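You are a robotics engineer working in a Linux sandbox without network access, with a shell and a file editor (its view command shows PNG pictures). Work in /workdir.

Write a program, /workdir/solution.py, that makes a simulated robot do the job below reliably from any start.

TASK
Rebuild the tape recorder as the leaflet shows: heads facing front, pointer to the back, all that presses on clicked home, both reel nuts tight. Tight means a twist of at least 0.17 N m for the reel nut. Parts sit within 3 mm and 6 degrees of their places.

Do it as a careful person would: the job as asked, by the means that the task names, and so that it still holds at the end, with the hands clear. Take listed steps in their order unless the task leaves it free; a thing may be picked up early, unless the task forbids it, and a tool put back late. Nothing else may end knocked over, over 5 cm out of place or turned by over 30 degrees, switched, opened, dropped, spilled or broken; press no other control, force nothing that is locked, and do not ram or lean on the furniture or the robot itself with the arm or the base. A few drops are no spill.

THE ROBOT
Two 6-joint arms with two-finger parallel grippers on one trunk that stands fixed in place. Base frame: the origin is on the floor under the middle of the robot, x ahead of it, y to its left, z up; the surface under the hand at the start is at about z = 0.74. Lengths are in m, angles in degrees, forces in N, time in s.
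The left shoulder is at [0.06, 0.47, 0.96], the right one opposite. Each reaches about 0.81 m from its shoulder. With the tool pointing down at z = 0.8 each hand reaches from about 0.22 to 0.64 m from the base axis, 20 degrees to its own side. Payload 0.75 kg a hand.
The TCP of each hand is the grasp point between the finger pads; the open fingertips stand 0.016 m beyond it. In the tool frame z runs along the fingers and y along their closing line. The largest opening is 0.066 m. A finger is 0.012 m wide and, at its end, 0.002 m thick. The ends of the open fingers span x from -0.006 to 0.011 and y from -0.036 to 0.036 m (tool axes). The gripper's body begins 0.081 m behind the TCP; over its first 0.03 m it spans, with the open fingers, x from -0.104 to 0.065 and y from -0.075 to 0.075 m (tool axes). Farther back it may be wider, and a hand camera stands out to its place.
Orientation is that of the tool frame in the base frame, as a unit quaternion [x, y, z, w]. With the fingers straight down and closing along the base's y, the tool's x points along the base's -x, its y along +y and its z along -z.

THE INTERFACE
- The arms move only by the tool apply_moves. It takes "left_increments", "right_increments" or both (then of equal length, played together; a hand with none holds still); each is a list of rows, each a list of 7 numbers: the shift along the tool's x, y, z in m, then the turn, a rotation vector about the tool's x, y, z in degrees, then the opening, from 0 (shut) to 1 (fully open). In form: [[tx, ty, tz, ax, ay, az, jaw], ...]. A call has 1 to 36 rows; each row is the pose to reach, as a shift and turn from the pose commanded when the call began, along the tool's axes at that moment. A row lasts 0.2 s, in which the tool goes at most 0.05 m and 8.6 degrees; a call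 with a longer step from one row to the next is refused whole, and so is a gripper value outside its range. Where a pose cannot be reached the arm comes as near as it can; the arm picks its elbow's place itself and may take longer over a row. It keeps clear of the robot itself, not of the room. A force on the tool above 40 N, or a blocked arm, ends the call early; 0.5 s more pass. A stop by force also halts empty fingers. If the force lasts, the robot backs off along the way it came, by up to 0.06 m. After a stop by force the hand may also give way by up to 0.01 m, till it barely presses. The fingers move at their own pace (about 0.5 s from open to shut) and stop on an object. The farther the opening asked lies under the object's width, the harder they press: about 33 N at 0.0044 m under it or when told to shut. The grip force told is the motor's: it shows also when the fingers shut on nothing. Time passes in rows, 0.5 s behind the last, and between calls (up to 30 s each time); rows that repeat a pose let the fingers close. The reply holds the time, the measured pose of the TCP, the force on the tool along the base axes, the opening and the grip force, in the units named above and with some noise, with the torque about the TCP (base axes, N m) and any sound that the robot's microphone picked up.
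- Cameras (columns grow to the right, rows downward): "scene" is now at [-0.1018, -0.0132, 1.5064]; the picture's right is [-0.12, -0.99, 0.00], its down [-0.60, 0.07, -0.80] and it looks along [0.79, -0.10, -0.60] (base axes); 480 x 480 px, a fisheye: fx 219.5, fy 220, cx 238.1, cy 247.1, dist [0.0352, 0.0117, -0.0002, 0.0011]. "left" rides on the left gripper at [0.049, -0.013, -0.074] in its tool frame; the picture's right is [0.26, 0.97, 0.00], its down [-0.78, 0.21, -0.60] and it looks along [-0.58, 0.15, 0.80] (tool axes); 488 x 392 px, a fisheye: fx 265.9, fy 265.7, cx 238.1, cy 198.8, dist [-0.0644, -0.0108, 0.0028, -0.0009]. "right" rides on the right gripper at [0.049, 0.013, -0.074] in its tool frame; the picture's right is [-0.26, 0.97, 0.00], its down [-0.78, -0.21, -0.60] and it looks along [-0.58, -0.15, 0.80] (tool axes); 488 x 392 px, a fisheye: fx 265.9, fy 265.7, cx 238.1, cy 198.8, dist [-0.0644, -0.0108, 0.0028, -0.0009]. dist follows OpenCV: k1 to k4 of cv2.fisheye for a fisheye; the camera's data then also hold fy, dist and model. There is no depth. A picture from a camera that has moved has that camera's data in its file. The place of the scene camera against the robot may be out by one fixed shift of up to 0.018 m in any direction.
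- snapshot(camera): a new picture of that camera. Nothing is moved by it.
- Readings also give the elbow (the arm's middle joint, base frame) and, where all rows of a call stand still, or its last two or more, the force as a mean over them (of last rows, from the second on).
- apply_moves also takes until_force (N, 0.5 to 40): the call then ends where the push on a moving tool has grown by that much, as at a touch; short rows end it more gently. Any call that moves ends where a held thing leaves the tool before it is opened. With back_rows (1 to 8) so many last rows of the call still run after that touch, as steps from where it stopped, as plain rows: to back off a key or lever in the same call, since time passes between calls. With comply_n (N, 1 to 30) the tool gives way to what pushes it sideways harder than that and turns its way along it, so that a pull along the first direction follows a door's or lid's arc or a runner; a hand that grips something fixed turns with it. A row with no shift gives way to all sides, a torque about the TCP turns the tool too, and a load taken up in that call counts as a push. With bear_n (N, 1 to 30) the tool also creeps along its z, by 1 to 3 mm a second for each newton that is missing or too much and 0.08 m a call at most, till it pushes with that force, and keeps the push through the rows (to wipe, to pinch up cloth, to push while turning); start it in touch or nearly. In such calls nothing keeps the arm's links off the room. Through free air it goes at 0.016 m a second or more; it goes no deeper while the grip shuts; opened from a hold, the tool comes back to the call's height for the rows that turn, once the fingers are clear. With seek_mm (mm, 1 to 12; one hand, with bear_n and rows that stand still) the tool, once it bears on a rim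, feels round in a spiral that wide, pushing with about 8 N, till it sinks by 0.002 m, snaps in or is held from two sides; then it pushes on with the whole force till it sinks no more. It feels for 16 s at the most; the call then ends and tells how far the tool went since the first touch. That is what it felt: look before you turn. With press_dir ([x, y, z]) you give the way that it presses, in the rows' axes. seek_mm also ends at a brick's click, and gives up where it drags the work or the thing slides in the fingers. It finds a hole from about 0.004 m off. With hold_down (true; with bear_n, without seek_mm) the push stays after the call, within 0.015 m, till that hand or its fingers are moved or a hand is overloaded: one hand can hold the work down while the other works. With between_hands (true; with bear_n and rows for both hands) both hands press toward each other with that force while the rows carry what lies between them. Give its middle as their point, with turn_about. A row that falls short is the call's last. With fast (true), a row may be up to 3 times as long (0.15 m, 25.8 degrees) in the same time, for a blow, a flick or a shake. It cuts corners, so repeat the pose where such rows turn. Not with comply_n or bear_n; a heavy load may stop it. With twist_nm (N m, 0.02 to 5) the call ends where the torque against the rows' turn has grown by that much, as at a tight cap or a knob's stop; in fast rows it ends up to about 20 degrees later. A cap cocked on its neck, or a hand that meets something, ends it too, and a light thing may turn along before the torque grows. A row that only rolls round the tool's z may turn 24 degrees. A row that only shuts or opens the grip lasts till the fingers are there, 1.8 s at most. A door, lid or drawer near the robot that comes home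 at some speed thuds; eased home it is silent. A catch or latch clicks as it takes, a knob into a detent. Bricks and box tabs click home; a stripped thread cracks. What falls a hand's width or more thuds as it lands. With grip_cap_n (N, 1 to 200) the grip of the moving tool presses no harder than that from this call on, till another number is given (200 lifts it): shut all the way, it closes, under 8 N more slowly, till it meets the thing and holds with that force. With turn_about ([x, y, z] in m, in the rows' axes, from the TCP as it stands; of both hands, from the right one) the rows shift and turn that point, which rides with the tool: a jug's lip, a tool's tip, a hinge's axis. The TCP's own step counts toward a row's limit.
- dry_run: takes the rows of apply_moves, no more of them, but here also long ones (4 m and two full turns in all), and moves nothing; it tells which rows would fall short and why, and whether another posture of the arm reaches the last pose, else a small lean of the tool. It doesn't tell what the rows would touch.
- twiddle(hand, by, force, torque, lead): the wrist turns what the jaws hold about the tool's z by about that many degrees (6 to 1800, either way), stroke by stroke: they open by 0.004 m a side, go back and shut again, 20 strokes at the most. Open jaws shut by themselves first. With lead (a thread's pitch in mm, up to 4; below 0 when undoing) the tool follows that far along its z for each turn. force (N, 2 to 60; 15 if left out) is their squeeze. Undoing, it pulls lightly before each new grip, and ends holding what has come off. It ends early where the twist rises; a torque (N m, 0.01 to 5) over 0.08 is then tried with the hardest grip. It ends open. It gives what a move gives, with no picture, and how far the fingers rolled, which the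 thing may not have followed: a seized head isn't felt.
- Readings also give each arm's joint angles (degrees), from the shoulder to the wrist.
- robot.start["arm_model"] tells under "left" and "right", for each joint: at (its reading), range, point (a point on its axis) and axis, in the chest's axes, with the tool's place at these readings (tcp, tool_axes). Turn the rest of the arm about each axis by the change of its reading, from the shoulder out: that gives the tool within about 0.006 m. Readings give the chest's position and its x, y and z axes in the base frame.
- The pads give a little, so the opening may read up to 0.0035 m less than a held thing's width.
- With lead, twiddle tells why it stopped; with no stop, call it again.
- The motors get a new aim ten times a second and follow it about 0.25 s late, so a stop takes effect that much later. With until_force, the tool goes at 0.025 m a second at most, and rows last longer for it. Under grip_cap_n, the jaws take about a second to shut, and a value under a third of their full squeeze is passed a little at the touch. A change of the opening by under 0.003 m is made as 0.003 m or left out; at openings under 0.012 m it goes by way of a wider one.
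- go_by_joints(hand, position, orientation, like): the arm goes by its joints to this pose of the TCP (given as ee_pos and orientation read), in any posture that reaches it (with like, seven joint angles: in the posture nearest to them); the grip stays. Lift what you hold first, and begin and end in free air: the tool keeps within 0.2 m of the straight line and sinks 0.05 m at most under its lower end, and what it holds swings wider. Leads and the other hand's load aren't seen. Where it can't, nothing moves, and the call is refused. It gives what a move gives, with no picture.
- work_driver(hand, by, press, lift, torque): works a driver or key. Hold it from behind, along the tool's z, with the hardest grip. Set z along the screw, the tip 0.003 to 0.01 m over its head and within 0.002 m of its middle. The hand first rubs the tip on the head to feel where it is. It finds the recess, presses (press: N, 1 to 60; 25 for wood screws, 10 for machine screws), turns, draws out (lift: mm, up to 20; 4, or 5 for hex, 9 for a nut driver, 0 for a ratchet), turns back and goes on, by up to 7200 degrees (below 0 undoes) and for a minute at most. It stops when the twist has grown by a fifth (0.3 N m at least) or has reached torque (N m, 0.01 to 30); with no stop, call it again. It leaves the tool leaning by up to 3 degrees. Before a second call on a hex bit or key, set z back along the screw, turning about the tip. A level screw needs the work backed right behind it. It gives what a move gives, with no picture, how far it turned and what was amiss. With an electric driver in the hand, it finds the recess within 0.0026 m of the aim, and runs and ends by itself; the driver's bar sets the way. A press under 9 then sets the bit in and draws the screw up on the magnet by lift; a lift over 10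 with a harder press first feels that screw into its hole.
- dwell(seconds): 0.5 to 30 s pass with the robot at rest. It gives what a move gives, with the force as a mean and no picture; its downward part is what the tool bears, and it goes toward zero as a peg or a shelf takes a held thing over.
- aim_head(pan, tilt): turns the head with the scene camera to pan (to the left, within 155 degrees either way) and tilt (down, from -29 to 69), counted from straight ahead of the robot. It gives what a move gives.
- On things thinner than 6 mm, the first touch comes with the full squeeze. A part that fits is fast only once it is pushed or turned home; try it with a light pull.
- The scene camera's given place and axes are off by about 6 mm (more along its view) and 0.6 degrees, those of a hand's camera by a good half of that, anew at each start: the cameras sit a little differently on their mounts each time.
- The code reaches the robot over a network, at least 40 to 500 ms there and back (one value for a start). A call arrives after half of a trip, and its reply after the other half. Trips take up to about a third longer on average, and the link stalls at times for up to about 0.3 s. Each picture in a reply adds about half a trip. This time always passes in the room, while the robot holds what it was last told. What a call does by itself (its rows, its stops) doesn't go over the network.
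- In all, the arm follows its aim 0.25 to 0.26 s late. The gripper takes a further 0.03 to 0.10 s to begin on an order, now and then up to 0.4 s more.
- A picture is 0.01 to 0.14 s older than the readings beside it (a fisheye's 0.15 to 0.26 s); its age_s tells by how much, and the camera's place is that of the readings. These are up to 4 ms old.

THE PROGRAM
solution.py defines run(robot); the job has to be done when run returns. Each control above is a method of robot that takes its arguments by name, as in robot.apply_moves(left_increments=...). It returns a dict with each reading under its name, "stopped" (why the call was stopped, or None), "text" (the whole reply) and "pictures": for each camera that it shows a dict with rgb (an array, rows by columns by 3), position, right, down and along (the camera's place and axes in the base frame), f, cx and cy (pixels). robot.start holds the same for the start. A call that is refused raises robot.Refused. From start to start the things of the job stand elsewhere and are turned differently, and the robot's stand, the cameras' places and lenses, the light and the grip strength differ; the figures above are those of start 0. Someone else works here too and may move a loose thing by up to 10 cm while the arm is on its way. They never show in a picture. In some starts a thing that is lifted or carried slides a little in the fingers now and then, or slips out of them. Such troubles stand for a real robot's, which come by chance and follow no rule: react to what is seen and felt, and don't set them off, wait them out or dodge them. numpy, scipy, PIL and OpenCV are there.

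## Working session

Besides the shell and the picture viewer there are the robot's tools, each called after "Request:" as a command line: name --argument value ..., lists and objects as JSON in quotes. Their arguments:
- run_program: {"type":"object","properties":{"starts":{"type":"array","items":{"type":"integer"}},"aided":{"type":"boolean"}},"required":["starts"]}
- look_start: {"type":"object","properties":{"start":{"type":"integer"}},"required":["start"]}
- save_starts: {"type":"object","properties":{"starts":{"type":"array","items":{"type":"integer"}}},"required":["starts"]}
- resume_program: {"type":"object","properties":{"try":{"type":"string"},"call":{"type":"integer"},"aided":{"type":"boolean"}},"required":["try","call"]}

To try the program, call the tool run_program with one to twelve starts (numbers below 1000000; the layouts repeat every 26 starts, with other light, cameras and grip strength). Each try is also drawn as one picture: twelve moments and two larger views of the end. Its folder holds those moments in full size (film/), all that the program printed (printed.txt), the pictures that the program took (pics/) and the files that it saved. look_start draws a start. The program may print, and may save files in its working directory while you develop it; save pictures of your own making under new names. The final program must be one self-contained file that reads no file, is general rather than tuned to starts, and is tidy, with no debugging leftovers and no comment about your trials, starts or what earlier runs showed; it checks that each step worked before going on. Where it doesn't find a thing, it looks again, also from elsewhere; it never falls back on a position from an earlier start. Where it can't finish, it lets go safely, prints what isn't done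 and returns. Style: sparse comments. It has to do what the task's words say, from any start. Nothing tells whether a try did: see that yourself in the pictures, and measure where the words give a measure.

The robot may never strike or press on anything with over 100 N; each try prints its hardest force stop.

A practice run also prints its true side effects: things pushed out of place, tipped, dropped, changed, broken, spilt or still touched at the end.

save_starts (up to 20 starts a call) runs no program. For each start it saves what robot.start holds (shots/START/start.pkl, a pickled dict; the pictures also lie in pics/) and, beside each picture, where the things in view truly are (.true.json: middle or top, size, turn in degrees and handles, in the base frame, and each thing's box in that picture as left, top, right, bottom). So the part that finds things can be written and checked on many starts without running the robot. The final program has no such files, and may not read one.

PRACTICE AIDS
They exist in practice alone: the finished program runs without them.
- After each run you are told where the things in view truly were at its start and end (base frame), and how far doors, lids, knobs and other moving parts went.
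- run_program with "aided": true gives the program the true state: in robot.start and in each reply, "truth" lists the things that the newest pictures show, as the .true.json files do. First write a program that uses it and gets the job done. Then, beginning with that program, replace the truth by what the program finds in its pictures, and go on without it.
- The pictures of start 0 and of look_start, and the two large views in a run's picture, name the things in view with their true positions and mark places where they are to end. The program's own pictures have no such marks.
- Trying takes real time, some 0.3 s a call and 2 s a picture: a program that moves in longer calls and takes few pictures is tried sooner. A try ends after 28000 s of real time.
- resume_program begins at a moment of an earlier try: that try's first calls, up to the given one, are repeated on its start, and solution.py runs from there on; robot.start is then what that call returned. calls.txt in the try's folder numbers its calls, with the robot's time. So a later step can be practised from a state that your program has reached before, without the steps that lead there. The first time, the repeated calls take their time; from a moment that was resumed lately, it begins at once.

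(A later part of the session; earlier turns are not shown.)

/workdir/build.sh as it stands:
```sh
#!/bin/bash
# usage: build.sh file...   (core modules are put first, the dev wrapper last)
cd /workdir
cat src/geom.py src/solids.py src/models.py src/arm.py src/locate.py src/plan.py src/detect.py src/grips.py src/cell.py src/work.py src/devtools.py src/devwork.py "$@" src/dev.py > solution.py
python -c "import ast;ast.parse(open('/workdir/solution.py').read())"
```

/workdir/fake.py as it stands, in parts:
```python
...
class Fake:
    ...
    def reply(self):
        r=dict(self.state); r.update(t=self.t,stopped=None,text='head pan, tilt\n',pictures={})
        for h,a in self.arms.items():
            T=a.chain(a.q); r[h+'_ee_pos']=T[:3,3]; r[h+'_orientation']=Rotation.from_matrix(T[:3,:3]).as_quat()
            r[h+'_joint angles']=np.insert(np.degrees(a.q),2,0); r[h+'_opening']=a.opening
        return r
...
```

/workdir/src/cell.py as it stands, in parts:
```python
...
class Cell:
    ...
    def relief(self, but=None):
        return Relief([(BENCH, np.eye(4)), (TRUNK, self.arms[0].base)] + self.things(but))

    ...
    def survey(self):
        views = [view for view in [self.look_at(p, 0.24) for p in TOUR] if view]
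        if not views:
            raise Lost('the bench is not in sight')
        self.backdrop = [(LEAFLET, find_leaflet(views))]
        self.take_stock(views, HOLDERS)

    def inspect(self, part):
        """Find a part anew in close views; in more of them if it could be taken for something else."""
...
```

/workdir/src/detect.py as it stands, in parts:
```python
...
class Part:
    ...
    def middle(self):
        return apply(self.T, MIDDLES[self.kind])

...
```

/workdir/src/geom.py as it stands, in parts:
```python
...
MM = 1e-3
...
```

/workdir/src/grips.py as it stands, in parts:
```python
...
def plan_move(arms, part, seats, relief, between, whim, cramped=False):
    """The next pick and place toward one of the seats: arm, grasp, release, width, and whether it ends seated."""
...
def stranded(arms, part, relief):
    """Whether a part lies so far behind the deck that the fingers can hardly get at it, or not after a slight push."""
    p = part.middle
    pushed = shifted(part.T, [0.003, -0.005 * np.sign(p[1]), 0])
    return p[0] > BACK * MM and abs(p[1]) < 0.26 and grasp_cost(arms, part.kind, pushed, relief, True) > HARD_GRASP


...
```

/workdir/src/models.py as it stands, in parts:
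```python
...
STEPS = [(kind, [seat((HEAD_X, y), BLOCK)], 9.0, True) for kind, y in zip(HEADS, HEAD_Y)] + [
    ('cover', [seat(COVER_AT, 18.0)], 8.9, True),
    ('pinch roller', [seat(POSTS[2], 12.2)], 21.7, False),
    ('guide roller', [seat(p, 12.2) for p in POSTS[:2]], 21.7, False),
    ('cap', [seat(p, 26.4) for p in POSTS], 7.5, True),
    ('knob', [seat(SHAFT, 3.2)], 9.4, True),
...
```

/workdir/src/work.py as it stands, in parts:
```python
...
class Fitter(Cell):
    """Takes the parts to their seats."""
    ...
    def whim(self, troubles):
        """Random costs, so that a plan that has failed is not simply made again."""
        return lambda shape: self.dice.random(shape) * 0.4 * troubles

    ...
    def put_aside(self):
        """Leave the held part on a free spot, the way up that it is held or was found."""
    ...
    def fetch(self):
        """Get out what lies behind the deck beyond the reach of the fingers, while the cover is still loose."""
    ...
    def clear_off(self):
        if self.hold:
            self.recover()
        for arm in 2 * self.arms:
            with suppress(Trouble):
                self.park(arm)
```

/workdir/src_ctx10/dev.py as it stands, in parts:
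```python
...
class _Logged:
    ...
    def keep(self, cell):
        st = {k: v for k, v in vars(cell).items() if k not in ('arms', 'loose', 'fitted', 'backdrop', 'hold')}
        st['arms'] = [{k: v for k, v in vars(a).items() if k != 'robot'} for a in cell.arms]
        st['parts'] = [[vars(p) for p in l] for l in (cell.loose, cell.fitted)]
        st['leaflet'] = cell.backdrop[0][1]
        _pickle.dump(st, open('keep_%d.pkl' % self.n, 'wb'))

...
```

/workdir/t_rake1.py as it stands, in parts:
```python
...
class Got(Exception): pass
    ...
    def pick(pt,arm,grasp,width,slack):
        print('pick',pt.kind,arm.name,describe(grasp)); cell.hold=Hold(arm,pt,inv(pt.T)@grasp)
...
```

```bash
cd /workdir && cat src/geom.py src/plan.py src/locate.py src/models.py
```

```text
from collections import Counter
from contextlib import suppress
from itertools import product

import cv2
import numpy as np
from scipy import ndimage, optimize
from scipy.spatial.transform import Rotation

MM = 1e-3
DEG = np.pi / 180
X, Y, Z = np.eye(3)


# ---------------------------------------------------------------- poses

def unit(v):
    return v / np.maximum(np.linalg.norm(v, axis=-1, keepdims=True), 1e-12)


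def wrap(a):
    return (a + np.pi) % (2 * np.pi) - np.pi


def turn(v):
    return cv2.Rodrigues(np.asarray(v, float))[0]


def turn_vector(R):
    return Rotation.from_matrix(R).as_rotvec()


def pose(p=(0, 0, 0), R=None):
    T = np.eye(4)
    T[:3, 3] = p
    if R is not None:
        T[:3, :3] = R
    return T


def inv(T):
    return pose(-T[:3, :3].T @ T[:3, 3], T[:3, :3].T)


def apply(T, p):
    return np.asarray(p) @ T[:3, :3].T + T[:3, 3]


def shifted(T, d):
    return pose(T[:3, 3] + d, T[:3, :3])


def nudged(T, d):
    """T shifted by d[:3] and turned about its own origin by d[3:], both in the outer axes."""
    return pose(T[:3, 3] + d[:3], turn(d[3:]) @ T[:3, :3])


def gap(A, B):
    """The nudge that takes A to B."""
    return np.r_[B[:3, 3] - A[:3, 3], turn_vector(B[:3, :3] @ A[:3, :3].T)]


def angle(a, b):
    return np.arccos(np.clip(unit(a) @ unit(b), -1, 1))


# ---------------------------------------------------------------- room for the hand

PAD = np.array([4.3, 0, 13.5]) * MM
DOWN = np.diag([-1.0, 1, -1])


def facing(heading, lean=0.0):
    """Tool axes: fingers down, leaning forward along the heading, the camera behind them."""
    return about_z(heading) @ about_y(-lean) @ DOWN


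def hull_points(a, b, step):
    """Points on the skin between two rectangles (z, x0, x1, y0, y1), in mm."""
    points = []
    for t in np.linspace(0, 1, int(abs(a[0] - b[0]) / step) + 2):
        z, x0, x1, y0, y1 = np.array(a) + (np.array(b) - a) * t
        x, y = np.meshgrid(np.linspace(x0, x1, int((x1 - x0) / step) + 2), np.linspace(y0, y1, int((y1 - y0) / step) + 2))
        skin = np.ones(x.shape, bool)
        skin[1:-1, 1:-1] = t == 0
        points.append(np.c_[x[skin], y[skin], np.full(skin.sum(), z)])
    return np.vstack(points) * MM


TIP_POINTS = hull_points((16, -0.6, 9.2, 0, 1.7), (0, -6.5, 12.3, 1.6, 8.8), 3.5)
SHANK_POINTS = np.vstack([hull_points((-4, -8, 13, 2, 10.6), (-38, -20.3, 19.7, 5.4, 25.7), 6),
                          hull_points((-40, -21, 28, 6, 27), (-70, -28, 28, 7, 28), 9)])
BODY_POINTS = np.vstack([hull_points((-70, 43, 65, -26, 26), (-92, 43, 65, -26, 26), 9),
                         hull_points((-75, -26, 20, -75, 75), (-102, -26, 20, -75, 75), 12),
                         hull_points((-97, -105, -30, -23, 23), (-135, -105, -30, -23, 23), 12),
                         hull_points((-135, -40, 40, -35, 35), (-230, -40, 40, -35, 35), 24)])


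def both_sides(points, opening):
    points = points + [0, opening / 2, 0]
    return np.vstack([points, points * [1, -1, 1]])


class Relief:
    """The height of all that stands on the table, per millimetre, widened by three margins."""

    corner, size = np.array([-0.42, -0.64]), (800, 1280)

    def __init__(self, placed):
        z = np.full(self.size, TABLE * MM, np.float32)
        for p in sorted((apply(T, s.points) for solids, T in placed for s in solids), key=lambda p: p[:, 2].max()):
            cells = ((p[:, :2] - self.corner) / MM).round().astype(np.int32)[:, ::-1]
            cv2.fillConvexPoly(z, cv2.convexHull(np.ascontiguousarray(cells)), float(p[:, 2].max()))
        self.maps = [cv2.dilate(z, cv2.getStructuringElement(cv2.MORPH_ELLIPSE, (k, k))) for k in (3, 9)]
        self.maps.append(cv2.dilate(z, np.ones((25, 25), np.uint8)))

    def height(self, points, margin):
        i = np.clip(((points[..., :2] - self.corner) / MM + 0.5).astype(int), 0, np.array(self.size) - 1)
        return self.maps[margin][i[..., 0], i[..., 1]]

    def room(self, tools, points, margin):
        """For each tool pose, the least height of these tool points over the relief."""
        if tools.ndim == 3 and len(tools) > 200:
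            return np.concatenate([self.room(half, points, margin) for half in np.array_split(tools, 2)])
        p = points @ np.swapaxes(tools[..., :3, :3], -1, -2) + tools[..., None, :3, 3]
        return (p[..., 2] - self.height(p, margin)).min(-1)


def posture_cost(arm, tools):
    """What it costs the arm to stand at these poses; infinite where it can't, or can't rise from them."""
    q = arm.joints(tools)
    above = tools.copy()
    above[..., 2, 3] += 0.04
    free = np.minimum(q - JOINT_LOW, JOINT_HIGH - q) / DEG
    cost = np.clip(1 - free / [15, 16, 24, 15, 17, 12], 0, 1) ** 2 @ [1, 1.5, 2.2, 1, 1.3, 0.8] + 0.1 * q[..., 3] ** 2 + 0.03 * q[..., 5] ** 2
    return np.where((free > 0).all(-1) & arm.reaches(above, 3 * DEG), cost, np.inf)


def room_cost(relief, tools, opening):
    """What it costs to have the hand at these poses for lack of room; infinite where it would hit something."""
    tips, shanks = both_sides(TIP_POINTS, opening), both_sides(SHANK_POINTS, opening)
    cost = np.where(relief.room(tools, tips, 0) > -0.0003, 0.0, np.inf)
    for points, margin, least, ample, price in (
            (shanks, 0, 0.001, 0.001, 0), (BODY_POINTS, 0, 0.003, 0.016, 0.6), (BODY_POINTS, 1, -1, 0.008, 2.5),
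            (np.vstack([tips, shanks]), 1, -1, 0, 0.6), (BODY_POINTS, 2, -1, 0.008, 0.6)):
        live = np.isfinite(cost)
        room = relief.room(tools[live], points, margin)
        cost[live] += np.where(room < least, np.inf, price * np.clip((ample - room) / 0.008, 0, 1))
    return cost


def paced(path, tools, step):
    """Joint readings at even steps along a path, easing in and out."""
    length = np.maximum(np.linalg.norm(np.diff(tools[:, :3, 3], axis=0), axis=1) / step,
                        np.abs(np.diff(path, axis=0)).max(1) / (6.5 * DEG))
    s = np.r_[0, np.cumsum(length + 1e-6)]
    speed = np.minimum(1, 0.35 * np.minimum(np.arange(1, int(s[-1]) + 5), np.arange(int(s[-1]) + 4, 0, -1)))
    at = np.cumsum(speed) * s[-1] / speed.sum()
    return np.stack([np.interp(at, s, path[:, j]) for j in range(6)], 1)


def route(arm, goal, relief, outline, step, margin=0.014):
    """Joint readings to the goal: straight up, over all that is in the way, and straight down."""
    def rise(T):
        lift = np.clip(margin - relief.room(T, outline, 2), 0, 0.12)
        tools = np.array([shifted(T, Z * h) for h in np.linspace(0, lift, int(lift / 0.005) + 1)])
        return arm.joints(tools[:max(1, np.cumprod(arm.reaches(tools, 8 * DEG)).sum())])
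    up, down = rise(arm.place(arm.q)), rise(nudged(goal, -arm.drift))
    if np.isnan(down).any():
        raise Trouble('the %s hand cannot reach its goal' % arm.name)
    up[0] = arm.q
    n = int(np.abs(down[-1] - up[-1]).max() / DEG) + 2
    cruise = np.linspace(up[-1], down[-1], n)
    way = np.cumsum(np.linalg.norm(np.diff([arm.place(q)[:3, 3] for q in [cruise[0], *cruise]], axis=0), axis=1))
    ramp, lift = 2 * np.maximum(np.abs(way - way[:, None]) - 0.02, 0), np.zeros(n)
    for _ in range(25):
        raised = cruise - np.outer(lift, np.eye(6)[1])
        short = margin - 0.004 - relief.room(np.array([arm.place(q) for q in raised]), outline, 2)
        if short.max() < 0:
            break
        lift = (lift + np.where(short > 0, np.clip(short, 0.008, 0.03), 0) - ramp).max(1)
    path = np.vstack([up, raised, down[::-1]])
    return paced(path, np.array([arm.place(q) for q in path]), step)


# ---------------------------------------------------------------- finding the bench

def mat_colour(rgb):
    """From 0 to 1: how much a colour is that of the teal mat."""
    r, g, b = np.moveaxis(rgb + 12, -1, 0)
    return np.clip((np.minimum(g, b * 1.12) / r - 1.12) / 0.2, 0, 1)


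def mat_samples(eye, hiders=()):
    """Points in and round the mat, with +1 where the eye should see the mat and -1 where not."""
    x, y = np.meshgrid(np.arange(-0.25, 0.2, 0.012), np.arange(-0.45, 0.45, 0.012))
    points = np.c_[x.ravel(), y.ravel(), np.zeros(x.size)]
    rays = unit(points - eye)
    on_mat = cast(eye, rays, [(BENCH, np.eye(4))])[2] == TEAL
    free = cast(eye, rays, list(hiders))[3] < 0
    return points[free], np.where(on_mat, 1.0, -1.0)[free]


def mat_agreement(view, teal, points, signs, cameras):
    scores = []
    for T in cameras:
        uv = view.project(points, T)
        seen = view.inside(uv)
        u, v = uv[seen].round().astype(int).T
        scores.append(teal[v, u] @ signs[seen])
    return np.array(scores)


def find_bench(view):
    """The bench frame in the base frame, roughly, from the scene camera."""
    teal = cv2.GaussianBlur(mat_colour(view.image), (0, 0), 1.5) - 0.3
    best = np.array([0.5, 0.0, 0.0])
    for span, n in (((0.2, 0.3, 0.0), (11, 15, 1)), ((0.04, 0.04, 0.3), (5, 5, 9)), ((0.02, 0.02, 0.06), (7, 7, 7))):
        grid = np.stack(np.meshgrid(*[np.linspace(-s, s, k) for s, k in zip(span, n)]), -1).reshape(-1, 3) + best
        frames = [pose([x, y, 0.751], about_z(a)) for x, y, a in np.vstack([best, grid])]
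        points, signs = mat_samples((inv(frames[0]) @ view.T)[:3, 3])
        best = grid[mat_agreement(view, teal, points, signs, [inv(F) @ view.T for F in frames[1:]]).argmax()]
    return pose([*best[:2], 0.751], about_z(best[2]))


def rough_camera(view):
    """Turn a camera that is several degrees off until the mat lies where it should."""
    h, w = view.image.shape[:2]
    uv = np.stack(np.meshgrid(np.arange(0, w, 4), np.arange(0, h, 4)), -1)
    free = cast(view.T[:3, 3], view.rays(uv.reshape(-1, 2)), view.carried())[3].reshape(uv.shape[:2]) < 0
    teal = cv2.GaussianBlur(mat_colour(view.image) - 0.4, (0, 0), 2) * cv2.resize(free.astype(np.float32), (w, h))
    points, signs = mat_samples(view.T[:3, 3])
    for span in (7.5, 2.5):
        steps = np.linspace(-span, span, 7) * DEG
        turns = np.stack(np.meshgrid(steps, steps, steps), -1).reshape(-1, 3)
        cameras = [nudged(view.T, np.r_[0, 0, 0, t]) for t in turns]
        view.T = cameras[mat_agreement(view, teal, points, signs, cameras).argmax()]


def fit_camera(view, guess, spread, known, others, reach):
    """Move the camera until the bench and the known parts lie on the picture. Gives the stiffness and the support."""
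    stiffness = np.linalg.inv(spread)
    while True:
        edges = Edges(view, [(BENCH, np.eye(4))] + known, others + view.carried(), reach)
        d, H = best_nudge([edges], view.T[:3, 3], stiffness, -gap(view.T, guess), reach * np.array([0.5, 0.35, 0.25]))
        edges.offset = edges.offset - (edges.slopes(view.T[:3, 3]) @ d)[:, None]
        view.T = nudged(view.T, -d)
        if reach <= 4:
            return H - stiffness, edges.support() / max(edges.weight.sum(), 20)
        reach = max(4, int(reach * 0.55))


def locate(arm, view, landmarks=(), others=()):
    """Fix the camera's place from the picture and let the arm learn from it."""
    guess, _, spread = arm.expected()
    unsure = np.sqrt(np.trace(spread[3:, 3:])) * view.f[0]
    before = view.T
    for wide in (unsure > 8, True):
        view.T = before
        if wide:
            rough_camera(view)
        reach = 24 if wide else int(np.clip(3 * unsure, 7, 24))
        gained, support = fit_camera(view, guess, spread, [] if wide else list(landmarks), list(others), reach)
        if support > 0.5:
            arm.learn(view.T, gained)
            return support
    view.T = before
    return 0.0


# ---------------------------------------------------------------- the bench, in mm

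# The bench frame has its origin on the mat under the middle of the deck, x away from the robot.
DECK, BACK = 68.0, 115.0
TABLE = -11.6
MAT = (-197.7, 138.0, -388.5, 388.5)
BLOCK, RACK = 9.7, 9.6
HEAD_X, HEAD_Y = -49.0, (38.0, 8.0, -22.0)
COVER_AT = (-52.0, 8.0)
POSTS = ((-30.0, 116.0), (-30.0, -116.0), (-68.0, -80.0))
SHAFT = (-86.1, 112.0)
STANDS = ((65.5, 318.0), (65.5, -318.0))
SLOTS = ((-53.0, 252.5), (-53.0, 290.5), (-53.0, 328.5))
SPINDLES = ((52.2, 68.0), (52.2, -68.0))


def recorder():
    d = DECK
    s = [box(-110, 110, -140, 140, d - 1, d, CREAM), box(-115, 115, -145, 145, 3, d - 1, DARK, trust=0),
         box(-63.9, -39.5, -35.2, 51.1, d, d + BLOCK, GREY),
         box(-106, -80.3, -16.5, 32.5, d, d + 4.5, DARK), box(-103.3, -83, -14.1, 30.1, d + 4.5, d + 4.8, WHITE),
         round_bar(-49.4, -80, 5.8, d, d + 5.8, DARK), round_bar(-49.4, -80, 2.6, d, d + 27.7, STEEL),
         Solid(ring(*SHAFT, 7.1, d, 6), ring(*SHAFT, 7.1, d + 2.9, 6), BRASS), round_bar(*SHAFT, 2.9, d, d + 12.6, BRASS)]
    for y, paint in zip(HEAD_Y, (DARK, RED, BLUE)):
        s += [round_bar(HEAD_X, y + k, 1.6, d + BLOCK, d + BLOCK + 0.03, BLACK) for k in (-4.5, 4.5)]
        s.append(box(-69.9, -66.1, y - 8, y + 8, d, d + 0.03, paint))
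    steps = [(p, 3.8, 23, 2.9, 35.2) for p in SPINDLES] + [(p, 5.8, 12.2, 2.9, 33.9) for p in POSTS]
    steps += [((COVER_AT[0], COVER_AT[1] + k), 4.7, 18.7, 2.4, 26.9) for k in (-52.1, 52.1)]
    for p, r0, z0, r1, z1 in steps:
        s += [round_bar(*p, r0, d, d + z0, STEEL), round_bar(*p, r1, d + z0, d + z1, STEEL)]
    return s + [round_bar(*p, 9.9, d, d + 0.8, DARK) for p in SPINDLES]


BENCH = recorder() + [
    box(*MAT, TABLE, 0, WOOD, top=TEAL), box(-233, 460, -598, 598, -40, TABLE, WOOD, top=STONE, trust=0),
    box(-195.2, -178.9, -42.3, 42.3, 0, 0.05, WHITE), box(-66.3, -42.1, 238.5, 343, 0, RACK, WHITE, trust=0.3)]
BENCH += [round_bar(*p, 15, 0, 9, WHITE, trust=0) for p in STANDS]

SHEET = np.array([(0, -208, 0), (0, 208, 0), (140, 208, 272), (140, -208, 272)]) * MM
LEAFLET = [box(14 * i - 3, 150, -213, 213, 0, 27.6 * i + 22, WHITE) for i in range(11)]


def finger(s):
    """The finger on the tool's side s, with the gripper shut."""
    def section(z, x0, x1, y0, y1):
        return [(x0, s * y0, z), (x1, s * y0, z), (x1, s * y1, z), (x0, s * y1, z)]
    tip, waist = section(16, -0.65, 9.24, -0.11, 1.67), section(-37.9, -20.31, 19.7, 5.4, 25.72)
    lobe = [ring(17.96, -49.5, 9.88, s * y, 20)[:, [0, 2, 1]] for y in (7.3, 26.58)]
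    return [Solid(tip, waist, BLACK), Solid(waist, section(-55.9, -26.88, 21, 7.24, 27.7), BLACK),
            Solid(*lobe, BLACK, trust=0.5),
            Solid(section(-55.9, -26, 25, 8, 27), section(-85, -26, 25, 9, 27), BLACK, trust=0)]


FINGERS = (finger(1), finger(-1))
JAW = 0.066


def fingers(opening):
    return [(FINGERS[0], pose([0, opening / 2, 0])), (FINGERS[1], pose([0, -opening / 2, 0]))]


# ---------------------------------------------------------------- the parts, in mm, standing as they do when fitted

def spot(r, z, paint):
    return round_bar(0, 0, r, z - 0.03, z + 0.03, paint)


def head(paint):
    bulge = prism([(-8.6 - 3.5 * (1 - t * t), 7.5 * t) for t in np.linspace(-1, 1, 7)], 0.7, 16.5, STEEL)
    pins = [round_bar(0, y, 1.2, -9, 0, BRASS, n=8, trust=0.5) for y in (-4.5, 4.5)]
    return [box(-8.6, 6.1, -7.7, 7.7, 0, 17.6, paint), bulge] + pins


def cover(trust):
    return [box(x0, x1, -y, y, z0, z1, paint, trust=trust) for x0, x1, y, z0, z1, paint in (
        (-18.7, 18.7, 62, 13, 15, DARK), (-18.7, -16.7, 62, 0, 13, DARK), (16.7, 18.7, 62, 0, 13, DARK), (-3.1, 3.1, 56, 15, 15.3, WHITE))]


def reel(paint):
    def sector(r0, r1, a0, a1, z):
        return prism([(r * np.cos(a), r * np.sin(a)) for r, a in ((r0, a0), (r1, a0), (r1, a1), (r0, a1))], z, z + 0.6, paint)
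    s = [round_bar(0, 0, 21.9, 0, 10.5, paint, n=32), spot(5.3, 10.5, BLACK)]
    for z in (0, 9.9):
        s += [sector(44.3, 51.1, a * DEG, (a + 12) * DEG, z) for a in range(0, 360, 12)]
        s += [sector(20, 47, (a - 17.6) * DEG, (a + 17.6) * DEG, z) for a in (0, 120, 240)]
    return s


SHAPES = {
    'black head': head(DARK), 'red head': head(RED), 'blue head': head(BLUE),
    'cover': cover(1.0),
    'pinch roller': [round_bar(0, 0, 13, 0, 13.7, DARK), round_bar(0, 0, 6.5, -0.03, 13.73, BRASS),
                     round_bar(0, 0, 3.7, -0.06, 13.76, BLACK)],
    'guide roller': [round_bar(0, 0, 9.75, z, z + 1.6, STEEL) for z in (0, 12.2)]
    + [round_bar(0, 0, 7.8, 1.6, 12.2, STEEL), round_bar(0, 0, 3.6, -0.03, 13.83, BLACK)],
    'cap': [round_bar(0, 0, 7.35, 0, 9.9, CREAM), spot(3.2, 0, GREY)],
    'knob': [round_bar(0, 0, 14.1, 0, 0.7, DARK), round_bar(0, 0, 14.1, 0.7, 2.9, DARK, r1=10.9, trust=0),
             round_bar(0, 0, 10.9, 2.9, 16, DARK), round_bar(0, 0, 10.9, 16, 17.3, DARK, r1=9.6), spot(3.3, 0, BLACK),
             box(1, 11.2, -0.95, 0.95, 17, 17.5, WHITE), box(10.6, 11.2, -0.8, 0.8, 3.5, 16, WHITE)],
    'platform': [round_bar(0, 0, 26.1, 0, 10, STEEL), round_bar(0, 0, 25.7, 10, 12.3, DARK),
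                 spot(4.25, 12.3, BLACK)],
    'red reel': reel(RED) + [round_bar(0, 0, 28, 0.6, 9.9, TAPE, n=32)], 'silver reel': reel(STEEL),
    'nut': [round_bar(0, 0, 11.95, 4.2, 13.9, DARK), round_bar(0, 0, 7.5, 0, 4.2, DARK, trust=0.3),
            spot(3.2, 13.9, BLACK)]}
HEADS, REELS = ('black head', 'red head', 'blue head'), ('red reel', 'silver reel')
BULKS = {**SHAPES, **dict.fromkeys(REELS, [round_bar(0, 0, 51.1, 0, 10.5, STEEL)])}
LANDMARKS = {'cover': cover(0.25), **{kind: BULKS[kind] for kind in ('platform', *REELS)}}
POINTS = {kind: np.vstack([s.points for s in solids]) for kind, solids in SHAPES.items()}
MIDDLES = {kind: solids[0].middle * [1, 1, 0] + Z * POINTS[kind][:, 2].max() / 2 for kind, solids in SHAPES.items()}
MIDDLES['red reel'] = MIDDLES['silver reel']
RADII = {kind: np.linalg.norm(POINTS[kind] - MIDDLES[kind], axis=1).max() for kind in SHAPES}


def seat(p, z):
    return pose(np.array([*p, DECK + z]) * MM)


# The leaflet's order: the kind, its seats, how far above its seat it meets its post (mm), and whether it clicks home.
STEPS = [(kind, [seat((HEAD_X, y), BLOCK)], 9.0, True) for kind, y in zip(HEADS, HEAD_Y)] + [
    ('cover', [seat(COVER_AT, 18.0)], 8.9, True),
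    ('pinch roller', [seat(POSTS[2], 12.2)], 21.7, False),
    ('guide roller', [seat(p, 12.2) for p in POSTS[:2]], 21.7, False),
    ('cap', [seat(p, 26.4) for p in POSTS], 7.5, True),
    ('knob', [seat(SHAFT, 3.2)], 9.4, True),
    ('platform', [seat(p, 1.6) for p in SPINDLES], 33.6, False),
    ('red reel', [seat(SPINDLES[0], 13.9)], 21.3, False),
    ('silver reel', [seat(SPINDLES[1], 13.9)], 21.3, False),
    ('nut', [seat(p, 30.7) for p in SPINDLES], 4.5, False)]
# A nut's seat is the start of its thread.
THREAD, PITCH = 6 * MM, 1 * MM
```

```bash
cd /workdir && cat > exp/rake.py <<'EOF'


T_LIMIT = 700


def run(robot):
    global CELL
    CELL = cell = Fitter(robot)
    cell.survey()
    print('loose', len(cell.loose))
    kinds = [p.kind for p in cell.loose if p.kind != 'cover' and stranded(cell.arms, p, cell.relief(p))]
    print('STRANDED', kinds)
    cell.fetch()
    DEV.keep(cell)
    print('AFTER', [(p.kind, p.middle / MM) for p in cell.loose if p.kind in kinds + ['cover']])
    for kind in kinds:
        part = max((p for p in cell.loose if p.kind == kind), key=lambda p: p.middle[0])
        cell.inspect(part)
        part = max((p for p in cell.loose if p.kind == kind), key=lambda p: p.middle[0])
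        seats = [s for s in STEPS if s[0] == kind][0][1]
        arm, grasp, release, width, final, slack = plan_move(cell.arms, part, seats, cell.relief(), cell.between, cell.whim(0))
        cell.pick(part, arm, grasp, width, slack)
        cell.put_aside()
        print('PICKED', kind)
    cell.clear_off()
    print('END', 't', cell.arms[0].reply['t'])
EOF
./build.sh exp/rake.py && timeout 100 python -u t_rake1.py 2>&1 | cut -c1-200 | tail -30
```

```text
t 0.5713136196136475
   rake goals [(np.float64(0.23), np.float64(2.284549515787204)), (np.float64(-0.27), np.float64(5.654498421343588))] cost here [5.2 4.9 6.5 inf inf inf inf inf] elsewhere [8.4 8.1 9.3 9.8 inf inf inf
pick cover left [-73 200   7] hd 180 lean -40
   rake cost 1.0 goal 230 ('[156  72 109] hd -79 lean +55', '[144 222 109] hd -79 lean +55')
route 26 [ 25.8  55.8  46.9  55.4  45.9 -81. ]
set down [-120.  320.    0.] -15.000000000000021
014_start104 [('platform', [126.0, 202.0, 6.0], 0.0)]
014_start106 [('platform', [126.0, 213.0, 6.0], 0.6), ('platform', [179.0, -174.0, -5.0], 4.3)]
014_start110 []
014_start115 [('pinch roller', [169.0, -215.0, -5.0], inf)]
014_start117 [('pinch roller', [168.0, -204.0, -5.0], inf)]
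014_start121 [('cap', [172.0, -232.0, -7.0], 0.9)]
014_start131 [('guide roller', [131.0, -189.0, 7.0], 0.2)]
014_start133 [('platform', [157.0, -205.0, 3.0], 1.3)]
014_start138 [('platform', [130.0, -213.0, 6.0], 1.0)]
014_start142 [('cap', [131.0, -226.0, 5.0], 0.5)]
014_start144 []
014_start149 []
016_start160 []
016_start161 [('platform', [165.0, -65.0, 2.0], inf)]
016_start162 []
016_start163 [('platform', [124.0, 209.0, 6.0], 0.6), ('cap', [131.0, -204.0, 5.0], 0.9)]
016_start165 [('knob', [165.0, 150.0, -3.0], inf), ('guide roller', [133.0, -173.0, 7.0], 2.0)]
016_start166 [('pinch roller', [151.0, -131.0, 1.0], inf)]
016_start167 [('pinch roller', [169.0, -215.0, -5.0], 6.6)]
016_start168 [('cap', [132.0, -226.0, 5.0], 0.5)]
016_start170 []
016_start171 [('platform', [126.0, -197.0, 6.0], 0.2), ('guide roller', [160.0, -259.0, -5.0], 0.3)]
016_start172 [('platform', [174.0, 217.0, -5.0], 0.3), ('pinch roller', [169.0, -254.0, -5.0], 0.7)]
016_start174 [('cap', [140.0, -174.0, 5.0], 1.0)]
```

Request:
run_program --starts '[187,190,192,197,213,216,218,223]' --aided true

```text
start 187: the program ran to its end; ended at 346 s after 158 calls; force stops 0; side effects: none; picture: runs/017_start187/film.png
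truly, at the start (base frame, m): guide roller middle [0.307, -0.059, 0.747], turned 20.0 degrees; guide roller middle [0.344, -0.425, 0.758], turned 34.0 degrees; rubber pinch roller middle [0.315, -0.175, 0.752], turned 113.0 degrees; reel platform middle [0.626, 0.117, 0.757], turned 171.0 degrees; red tape reel middle [0.593, 0.243, 0.765], turned -110.0 degrees; empty silver reel middle [0.593, -0.393, 0.765], turned -70.0 degrees; black erase head middle [0.472, 0.215, 0.766], turned -90.0 degrees; red record head middle [0.472, 0.177, 0.766], turned -90.0 degrees; blue play head middle [0.472, 0.253, 0.766], turned -90.0 degrees; head cover middle [0.37, 0.262, 0.758], turned -98.0 degrees; roller cap middle [0.357, -0.041, 0.756], turned 46.0 degrees; roller cap middle [0.383, -0.079, 0.756], turned 130.0 degrees; roller cap middle [0.492, -0.385, 0.756], turned -70.0 degrees; speed knob middle [0.376, 0.079, 0.76], turned 137.0 degrees; reel nut middle [0.369, -0.284, 0.758], turned -70.0 degrees; reel nut middle [0.382, -0.357, 0.758], turned -90.0 degrees
truly, at the end (base frame, m): guide roller middle [0.307, -0.059, 0.747], turned 20.0 degrees; guide roller middle [0.344, -0.425, 0.758], turned 34.0 degrees; rubber pinch roller middle [0.315, -0.175, 0.752], turned 113.0 degrees; reel platform middle [0.626, 0.117, 0.757], turned 171.0 degrees; reel platform middle [0.419, -0.405, 0.757], turned -7.0 degrees; red tape reel middle [0.593, 0.243, 0.765], turned -110.0 degrees; empty silver reel middle [0.593, -0.393, 0.765], turned -70.0 degrees; black erase head middle [0.472, 0.215, 0.766], turned -90.0 degrees; red record head middle [0.472, 0.177, 0.766], turned -90.0 degrees; blue play head middle [0.472, 0.253, 0.766], turned -90.0 degrees; head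 cover middle [0.428, -0.296, 0.758], turned -75.0 degrees; roller cap middle [0.357, -0.041, 0.756], turned 46.0 degrees; roller cap middle [0.383, -0.079, 0.756], turned 130.0 degrees; roller cap middle [0.492, -0.385, 0.756], turned -70.0 degrees; speed knob middle [0.376, 0.079, 0.76], turned 137.0 degrees; reel nut middle [0.369, -0.284, 0.758], turned -70.0 degrees
real 1047 cpu 188 calls 158 rss 415

start 190: the program ran to its end; ended at 232 s after 90 calls; force stops 0; side effects: none; picture: runs/017_start190/film.png
truly, at the start (base frame, m): guide roller middle [0.262, 0.108, 0.747], turned 117.0 degrees; guide roller middle [0.439, -0.081, 0.758], turned 3.0 degrees; rubber pinch roller middle [0.267, -0.098, 0.753], turned -40.0 degrees; reel platform middle [0.314, 0.255, 0.757], turned 3.0 degrees; reel platform middle [0.607, -0.088, 0.757], turned -3.0 degrees; red tape reel middle [0.542, 0.443, 0.765], turned -110.0 degrees; empty silver reel middle [0.543, -0.193, 0.765], turned -70.0 degrees; black erase head middle [0.422, 0.415, 0.766], turned -90.0 degrees; red record head middle [0.422, 0.377, 0.766], turned -90.0 degrees; blue play head middle [0.422, 0.453, 0.766], turned -90.0 degrees; head cover middle [0.355, 0.466, 0.758], turned -105.0 degrees; roller cap middle [0.289, -0.026, 0.756], turned -56.0 degrees; roller cap middle [0.344, -0.189, 0.756], turned 52.0 degrees; speed knob middle [0.265, 0.392, 0.754], turned -16.0 degrees; reel nut middle [0.315, -0.076, 0.758], turned -57.0 degrees; reel nut middle [0.314, -0.147, 0.758], turned 114.0 degrees
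truly, at the end (base frame, m): guide roller middle [0.262, 0.108, 0.747], turned 117.0 degrees; guide roller middle [0.439, -0.081, 0.758], turned 3.0 degrees; rubber pinch roller middle [0.267, -0.098, 0.753], turned -40.0 degrees; reel platform middle [0.314, 0.255, 0.757], turned 3.0 degrees; reel platform middle [0.607, -0.088, 0.757], turned -3.0 degrees; red tape reel middle [0.542, 0.443, 0.765], turned -110.0 degrees; empty silver reel middle [0.543, -0.193, 0.765], turned -70.0 degrees; blue play head middle [0.422, 0.453, 0.766], turned -90.0 degrees; head cover middle [0.355, 0.446, 0.758], turned -120.0 degrees; roller cap middle [0.624, 0.332, 0.745], turned -73.0 degrees; roller cap middle [0.289, -0.026, 0.756], turned -56.0 degrees; roller cap middle [0.344, -0.189, 0.756], turned 52.0 degrees; speed knob middle [0.264, 0.392, 0.754], turned -16.0 degrees; reel nut middle [0.315, -0.076, 0.758], turned -57.0 degrees; reel nut middle [0.314, -0.147, 0.758], turned 114.0 degrees; tape recorder deck middle [0.477, 0.125, 0.803], turned -90.0 degrees
    _run(DEV)
    ~~~~^^^^^
  File "solution.py", line 2380, in run
    arm, grasp, release, width, final, slack = plan_move(cell.arms, part, seats, cell.relief(), cell.between, cell.whim(0))
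                                               ~~~~~~~~~^^^^^^^^^^^^^^^^^^^^^^^^^^^^^^^^^^^^^^^^^^^^^^^^^^^^^^^^^^^^^^^^^^^
  File "solution.py", line 1519, in plan_move
    return plan_move(arms, part, seats, relief, between, whim, True)
  File "solution.py", line 1518, in plan_move
    raise Trouble('no hand can take the %s to its place' % kind)
<run_path>.Trouble: no hand can take the cap to its place

real 900 cpu 196 calls 90 rss 415

start 192: the program ran to its end; ended at 396 s after 176 calls; force stops 0; side effects: none; picture: runs/017_start192/film.png
truly, at the start (base frame, m): guide roller middle [0.514, -0.387, 0.747], turned -109.0 degrees; guide roller middle [0.384, 0.001, 0.758], turned 65.0 degrees; reel platform middle [0.635, 0.231, 0.757], turned 93.0 degrees; reel platform middle [0.602, -0.179, 0.757], turned -90.0 degrees; red tape reel middle [0.593, 0.343, 0.765], turned -110.0 degrees; empty silver reel middle [0.593, -0.293, 0.765], turned -70.0 degrees; black erase head middle [0.472, 0.315, 0.766], turned -90.0 degrees; red record head middle [0.472, 0.277, 0.766], turned -90.0 degrees; blue play head middle [0.472, 0.353, 0.766], turned -90.0 degrees; head cover middle [0.373, 0.31, 0.758], turned -126.0 degrees; roller cap middle [0.499, -0.342, 0.756], turned -43.0 degrees; roller cap middle [0.301, -0.021, 0.745], turned 44.0 degrees; roller cap middle [0.548, -0.205, 0.756], turned -84.0 degrees; speed knob middle [0.458, 0.438, 0.751], turned -170.0 degrees; reel nut middle [0.382, -0.195, 0.758], turned -90.0 degrees; reel nut middle [0.382, -0.257, 0.758], turned -90.0 degrees
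truly, at the end (base frame, m): guide roller middle [0.514, -0.387, 0.747], turned -109.0 degrees; guide roller middle [0.384, 0.001, 0.758], turned 65.0 degrees; rubber pinch roller middle [0.416, -0.304, 0.758], turned -60.0 degrees; reel platform middle [0.635, 0.231, 0.757], turned 93.0 degrees; reel platform middle [0.602, -0.179, 0.757], turned -90.0 degrees; red tape reel middle [0.593, 0.343, 0.765], turned -110.0 degrees; empty silver reel middle [0.593, -0.293, 0.765], turned -70.0 degrees; head cover middle [0.436, -0.215, 0.758], turned -90.0 degrees; roller cap middle [0.499, -0.342, 0.756], turned -43.0 degrees; roller cap middle [0.301, -0.021, 0.745], turned 44.0 degrees; reel nut middle [0.382, -0.195, 0.758], turned -90.0 degrees; reel nut middle [0.382, -0.257, 0.758], turned -90.0 degrees
real 1185 cpu 241 calls 176 rss 448

start 197: the program ran to its end; ended at 350 s after 155 calls; force stops 0; side effects: none; picture: runs/017_start197/film.png
truly, at the start (base frame, m): guide roller middle [0.33, -0.202, 0.758], turned 67.0 degrees; guide roller middle [0.637, -0.284, 0.747], turned 36.0 degrees; rubber pinch roller middle [0.396, -0.243, 0.758], turned 108.0 degrees; reel platform middle [0.303, 0.143, 0.757], turned -17.0 degrees; reel platform middle [0.603, -0.222, 0.757], turned -64.0 degrees; red tape reel middle [0.543, 0.293, 0.765], turned -110.0 degrees; empty silver reel middle [0.543, -0.343, 0.765], turned -70.0 degrees; black erase head middle [0.422, 0.265, 0.766], turned -90.0 degrees; red record head middle [0.422, 0.227, 0.766], turned -90.0 degrees; head cover middle [0.325, 0.296, 0.758], turned -20.0 degrees; roller cap middle [0.289, -0.108, 0.756], turned 1.0 degrees; roller cap middle [0.299, -0.01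, 0.756], turned -53.0 degrees; roller cap middle [0.341, -0.378, 0.756], turned -100.0 degrees; reel nut middle [0.332, -0.245, 0.758], turned -90.0 degrees; reel nut middle [0.313, -0.295, 0.758], turned 153.0 degrees; tape recorder deck middle [0.477, -0.025, 0.803], turned -90.0 degrees
truly, at the end (base frame, m): guide roller middle [0.33, -0.202, 0.758], turned 67.0 degrees; rubber pinch roller middle [0.396, -0.243, 0.758], turned 109.0 degrees; reel platform middle [0.303, 0.143, 0.757], turned -17.0 degrees; reel platform middle [0.603, -0.222, 0.757], turned -63.0 degrees; red tape reel middle [0.543, 0.293, 0.765], turned -110.0 degrees; empty silver reel middle [0.543, -0.343, 0.765], turned -70.0 degrees; black erase head middle [0.422, 0.265, 0.766], turned -90.0 degrees; head cover middle [0.355, 0.292, 0.758], turned 75.0 degrees; roller cap middle [0.289, -0.108, 0.756], turned 1.0 degrees; roller cap middle [0.341, -0.378, 0.756], turned -100.0 degrees; speed knob middle [0.304, 0.315, 0.76], turned -62.0 degrees; reel nut middle [0.332, -0.245, 0.758], turned -90.0 degrees; reel nut middle [0.313, -0.295, 0.758], turned 153.0 degrees
real 1019 cpu 178 calls 155 rss 415

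start 213: the program ran to its end; ended at 196 s after 70 calls; force stops 0; side effects: none; picture: runs/017_start213/film.png
truly, at the start (base frame, m): guide roller middle [0.307, -0.059, 0.747], turned 20.0 degrees; guide roller middle [0.344, -0.425, 0.758], turned 34.0 degrees; rubber pinch roller middle [0.315, -0.175, 0.752], turned 113.0 degrees; reel platform middle [0.626, 0.117, 0.757], turned 171.0 degrees; red tape reel middle [0.593, 0.243, 0.765], turned -110.0 degrees; empty silver reel middle [0.593, -0.393, 0.765], turned -70.0 degrees; black erase head middle [0.472, 0.215, 0.766], turned -90.0 degrees; red record head middle [0.472, 0.177, 0.766], turned -90.0 degrees; head cover middle [0.37, 0.262, 0.758], turned -98.0 degrees; roller cap middle [0.357, -0.041, 0.756], turned 46.0 degrees; roller cap middle [0.383, -0.079, 0.756], turned 130.0 degrees; roller cap middle [0.492, -0.385, 0.756], turned -70.0 degrees; speed knob middle [0.376, 0.079, 0.76], turned 137.0 degrees; reel nut middle [0.369, -0.284, 0.758], turned -70.0 degrees; reel nut middle [0.382, -0.357, 0.758], turned -90.0 degrees; tape recorder deck middle [0.527, -0.075, 0.803], turned -90.0 degrees
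truly, at the end (base frame, m): guide roller middle [0.307, -0.059, 0.747], turned 20.0 degrees; guide roller middle [0.344, -0.425, 0.758], turned 35.0 degrees; rubber pinch roller middle [0.315, -0.175, 0.752], turned 113.0 degrees; reel platform middle [0.626, 0.117, 0.757], turned 171.0 degrees; red tape reel middle [0.593, 0.243, 0.765], turned -110.0 degrees; empty silver reel middle [0.593, -0.393, 0.765], turned -70.0 degrees; black erase head middle [0.472, 0.215, 0.766], turned -90.0 degrees; blue play head middle [0.472, 0.253, 0.766], turned -90.0 degrees; head cover middle [0.375, 0.261, 0.758], turned -89.0 degrees; roller cap middle [0.357, -0.041, 0.756], turned 46.0 degrees; roller cap middle [0.383, -0.079, 0.756], turned 130.0 degrees; roller cap middle [0.492, -0.385, 0.756], turned -70.0 degrees; speed knob middle [0.376, 0.079, 0.76], turned 137.0 degrees; reel nut middle [0.369, -0.284, 0.758], turned -70.0 degrees; reel nut middle [0.382, -0.357, 0.758], turned -90.0 degrees; teal job board middle [0.497, -0.075, 0.753], turned -90.0 degrees
run(DEV)
    ~~~~^^^^^
  File "solution.py", line 2380, in run
    arm, grasp, release, width, final, slack = plan_move(cell.arms, part, seats, cell.relief(), cell.between, cell.whim(0))
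                                               ~~~~~~~~~^^^^^^^^^^^^^^^^^^^^^^^^^^^^^^^^^^^^^^^^^^^^^^^^^^^^^^^^^^^^^^^^^^^
  File "solution.py", line 1519, in plan_move
    return plan_move(arms, part, seats, relief, between, whim, True)
  File "solution.py", line 1518, in plan_move
    raise Trouble('no hand can take the %s to its place' % kind)
<run_path>.Trouble: no hand can take the platform to its place

real 814 cpu 194 calls 70 rss 415

start 216: the program ran to its end; ended at 188 s after 86 calls; force stops 0; side effects: none; picture: runs/017_start216/film.png
truly, at the start (base frame, m): guide roller middle [0.262, 0.108, 0.747], turned 116.0 degrees; guide roller middle [0.439, -0.081, 0.758], turned 3.0 degrees; rubber pinch roller middle [0.267, -0.098, 0.753], turned -40.0 degrees; reel platform middle [0.314, 0.255, 0.757], turned 3.0 degrees; reel platform middle [0.607, -0.088, 0.757], turned -3.0 degrees; red tape reel middle [0.543, 0.443, 0.765], turned -110.0 degrees; empty silver reel middle [0.543, -0.193, 0.765], turned -70.0 degrees; black erase head middle [0.422, 0.415, 0.766], turned -90.0 degrees; red record head middle [0.422, 0.377, 0.766], turned -90.0 degrees; blue play head middle [0.422, 0.453, 0.766], turned -90.0 degrees; head cover middle [0.355, 0.466, 0.758], turned -105.0 degrees; roller cap middle [0.289, -0.026, 0.756], turned -56.0 degrees; roller cap middle [0.344, -0.189, 0.756], turned 52.0 degrees; speed knob middle [0.265, 0.392, 0.754], turned -16.0 degrees; reel nut middle [0.315, -0.076, 0.758], turned -57.0 degrees; reel nut middle [0.314, -0.147, 0.758], turned 114.0 degrees
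truly, at the end (base frame, m): guide roller middle [0.439, -0.081, 0.758], turned 3.0 degrees; rubber pinch roller middle [0.267, -0.098, 0.753], turned -40.0 degrees; reel platform middle [0.314, 0.255, 0.757], turned 3.0 degrees; reel platform middle [0.607, -0.088, 0.757], turned -3.0 degrees; red tape reel middle [0.543, 0.443, 0.765], turned -110.0 degrees; empty silver reel middle [0.543, -0.193, 0.765], turned -70.0 degrees; head cover middle [0.359, 0.445, 0.758], turned -120.0 degrees; roller cap middle [0.626, 0.331, 0.745], turned -74.0 degrees; roller cap middle [0.289, -0.026, 0.756], turned -56.0 degrees; roller cap middle [0.344, -0.189, 0.756], turned 52.0 degrees; speed knob middle [0.265, 0.392, 0.754], turned -16.0 degrees; reel nut middle [0.315, -0.076, 0.758], turned -57.0 degrees; reel nut middle [0.314, -0.147, 0.758], turned 114.0 degrees; tape recorder deck middle [0.477, 0.125, 0.803], turned -90.0 degrees; teal job board middle [0.447, 0.125, 0.753], turned -90.0 degrees; tape recorder leaflet middle [0.809, 0.119, 0.873], turned -88.0 degrees
    _run(DEV)
    ~~~~^^^^^
  File "solution.py", line 2380, in run
    arm, grasp, release, width, final, slack = plan_move(cell.arms, part, seats, cell.relief(), cell.between, cell.whim(0))
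                                               ~~~~~~~~~^^^^^^^^^^^^^^^^^^^^^^^^^^^^^^^^^^^^^^^^^^^^^^^^^^^^^^^^^^^^^^^^^^^
  File "solution.py", line 1519, in plan_move
    return plan_move(arms, part, seats, relief, between, whim, True)
  File "solution.py", line 1518, in plan_move
    raise Trouble('no hand can take the %s to its place' % kind)
<run_path>.Trouble: no hand can take the cap to its place

real 880 cpu 214 calls 86 rss 412

start 218: the program ran to its end; ended at 455 s after 195 calls; force stops 0; side effects: none; picture: runs/017_start218/film.png
truly, at the start (base frame, m): guide roller middle [0.514, -0.387, 0.747], turned -109.0 degrees; guide roller middle [0.384, 0.001, 0.758], turned 65.0 degrees; reel platform middle [0.635, 0.231, 0.757], turned 93.0 degrees; reel platform middle [0.602, -0.179, 0.757], turned -90.0 degrees; red tape reel middle [0.593, 0.343, 0.765], turned -110.0 degrees; empty silver reel middle [0.593, -0.293, 0.765], turned -70.0 degrees; black erase head middle [0.472, 0.315, 0.766], turned -90.0 degrees; red record head middle [0.472, 0.277, 0.766], turned -90.0 degrees; blue play head middle [0.472, 0.353, 0.766], turned -90.0 degrees; head cover middle [0.373, 0.31, 0.758], turned -126.0 degrees; roller cap middle [0.499, -0.342, 0.756], turned -43.0 degrees; roller cap middle [0.301, -0.021, 0.745], turned 44.0 degrees; roller cap middle [0.548, -0.205, 0.756], turned -84.0 degrees; speed knob middle [0.458, 0.438, 0.751], turned -170.0 degrees; reel nut middle [0.382, -0.195, 0.758], turned -90.0 degrees; reel nut middle [0.382, -0.257, 0.758], turned -90.0 degrees
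truly, at the end (base frame, m): guide roller middle [0.514, -0.387, 0.747], turned -109.0 degrees; guide roller middle [0.388, 0.002, 0.758], turned 67.0 degrees; rubber pinch roller middle [0.413, -0.297, 0.758], turned -91.0 degrees; reel platform middle [0.635, 0.231, 0.757], turned 93.0 degrees; reel platform middle [0.602, -0.179, 0.757], turned -90.0 degrees; red tape reel middle [0.593, 0.343, 0.765], turned -110.0 degrees; empty silver reel middle [0.593, -0.293, 0.765], turned -70.0 degrees; head cover middle [0.437, -0.212, 0.758], turned -60.0 degrees; roller cap middle [0.499, -0.342, 0.756], turned -43.0 degrees; roller cap middle [0.301, -0.021, 0.745], turned 44.0 degrees; roller cap middle [0.548, -0.205, 0.756], turned -84.0 degrees; reel nut middle [0.382, -0.195, 0.758], turned -90.0 degrees; reel nut middle [0.382, -0.257, 0.758], turned -90.0 degrees
real 1170 cpu 213 calls 195 rss 433

start 223: the program ran to its end; ended at 322 s after 135 calls; force stops 0; side effects: none; picture: runs/017_start223/film.png
truly, at the start (base frame, m): guide roller middle [0.33, -0.202, 0.758], turned 67.0 degrees; guide roller middle [0.637, -0.284, 0.747], turned 36.0 degrees; rubber pinch roller middle [0.396, -0.243, 0.758], turned 108.0 degrees; reel platform middle [0.303, 0.143, 0.757], turned -17.0 degrees; reel platform middle [0.603, -0.222, 0.757], turned -64.0 degrees; red tape reel middle [0.543, 0.293, 0.765], turned -110.0 degrees; empty silver reel middle [0.543, -0.343, 0.765], turned -70.0 degrees; black erase head middle [0.422, 0.265, 0.766], turned -90.0 degrees; red record head middle [0.422, 0.227, 0.766], turned -90.0 degrees; blue play head middle [0.422, 0.303, 0.766], turned -90.0 degrees; head cover middle [0.325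, 0.296, 0.758], turned -20.0 degrees; roller cap middle [0.289, -0.108, 0.756], turned 1.0 degrees; roller cap middle [0.299, -0.01, 0.756], turned -53.0 degrees; roller cap middle [0.341, -0.378, 0.756], turned -100.0 degrees; speed knob middle [0.644, 0.076, 0.749], turned 108.0 degrees; reel nut middle [0.332, -0.245, 0.758], turned -90.0 degrees
truly, at the end (base frame, m): guide roller middle [0.33, -0.202, 0.758], turned 67.0 degrees; rubber pinch roller middle [0.396, -0.243, 0.758], turned 108.0 degrees; reel platform middle [0.303, 0.143, 0.757], turned -17.0 degrees; reel platform middle [0.603, -0.222, 0.757], turned -64.0 degrees; red tape reel middle [0.543, 0.293, 0.765], turned -110.0 degrees; empty silver reel middle [0.543, -0.343, 0.765], turned -70.0 degrees; red record head middle [0.422, 0.227, 0.766], turned -90.0 degrees; blue play head middle [0.422, 0.303, 0.766], turned -90.0 degrees; head cover middle [0.357, 0.295, 0.758], turned 74.0 degrees; roller cap middle [0.289, -0.108, 0.756], turned 1.0 degrees; roller cap middle [0.341, -0.378, 0.756], turned -100.0 degrees; speed knob middle [0.306, 0.315, 0.76], turned -61.0 degrees; reel nut middle [0.332, -0.245, 0.758], turned -90.0 degrees; reel nut middle [0.313, -0.295, 0.758], turned 153.0 degrees
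real 928 cpu 163 calls 135 rss 416
```

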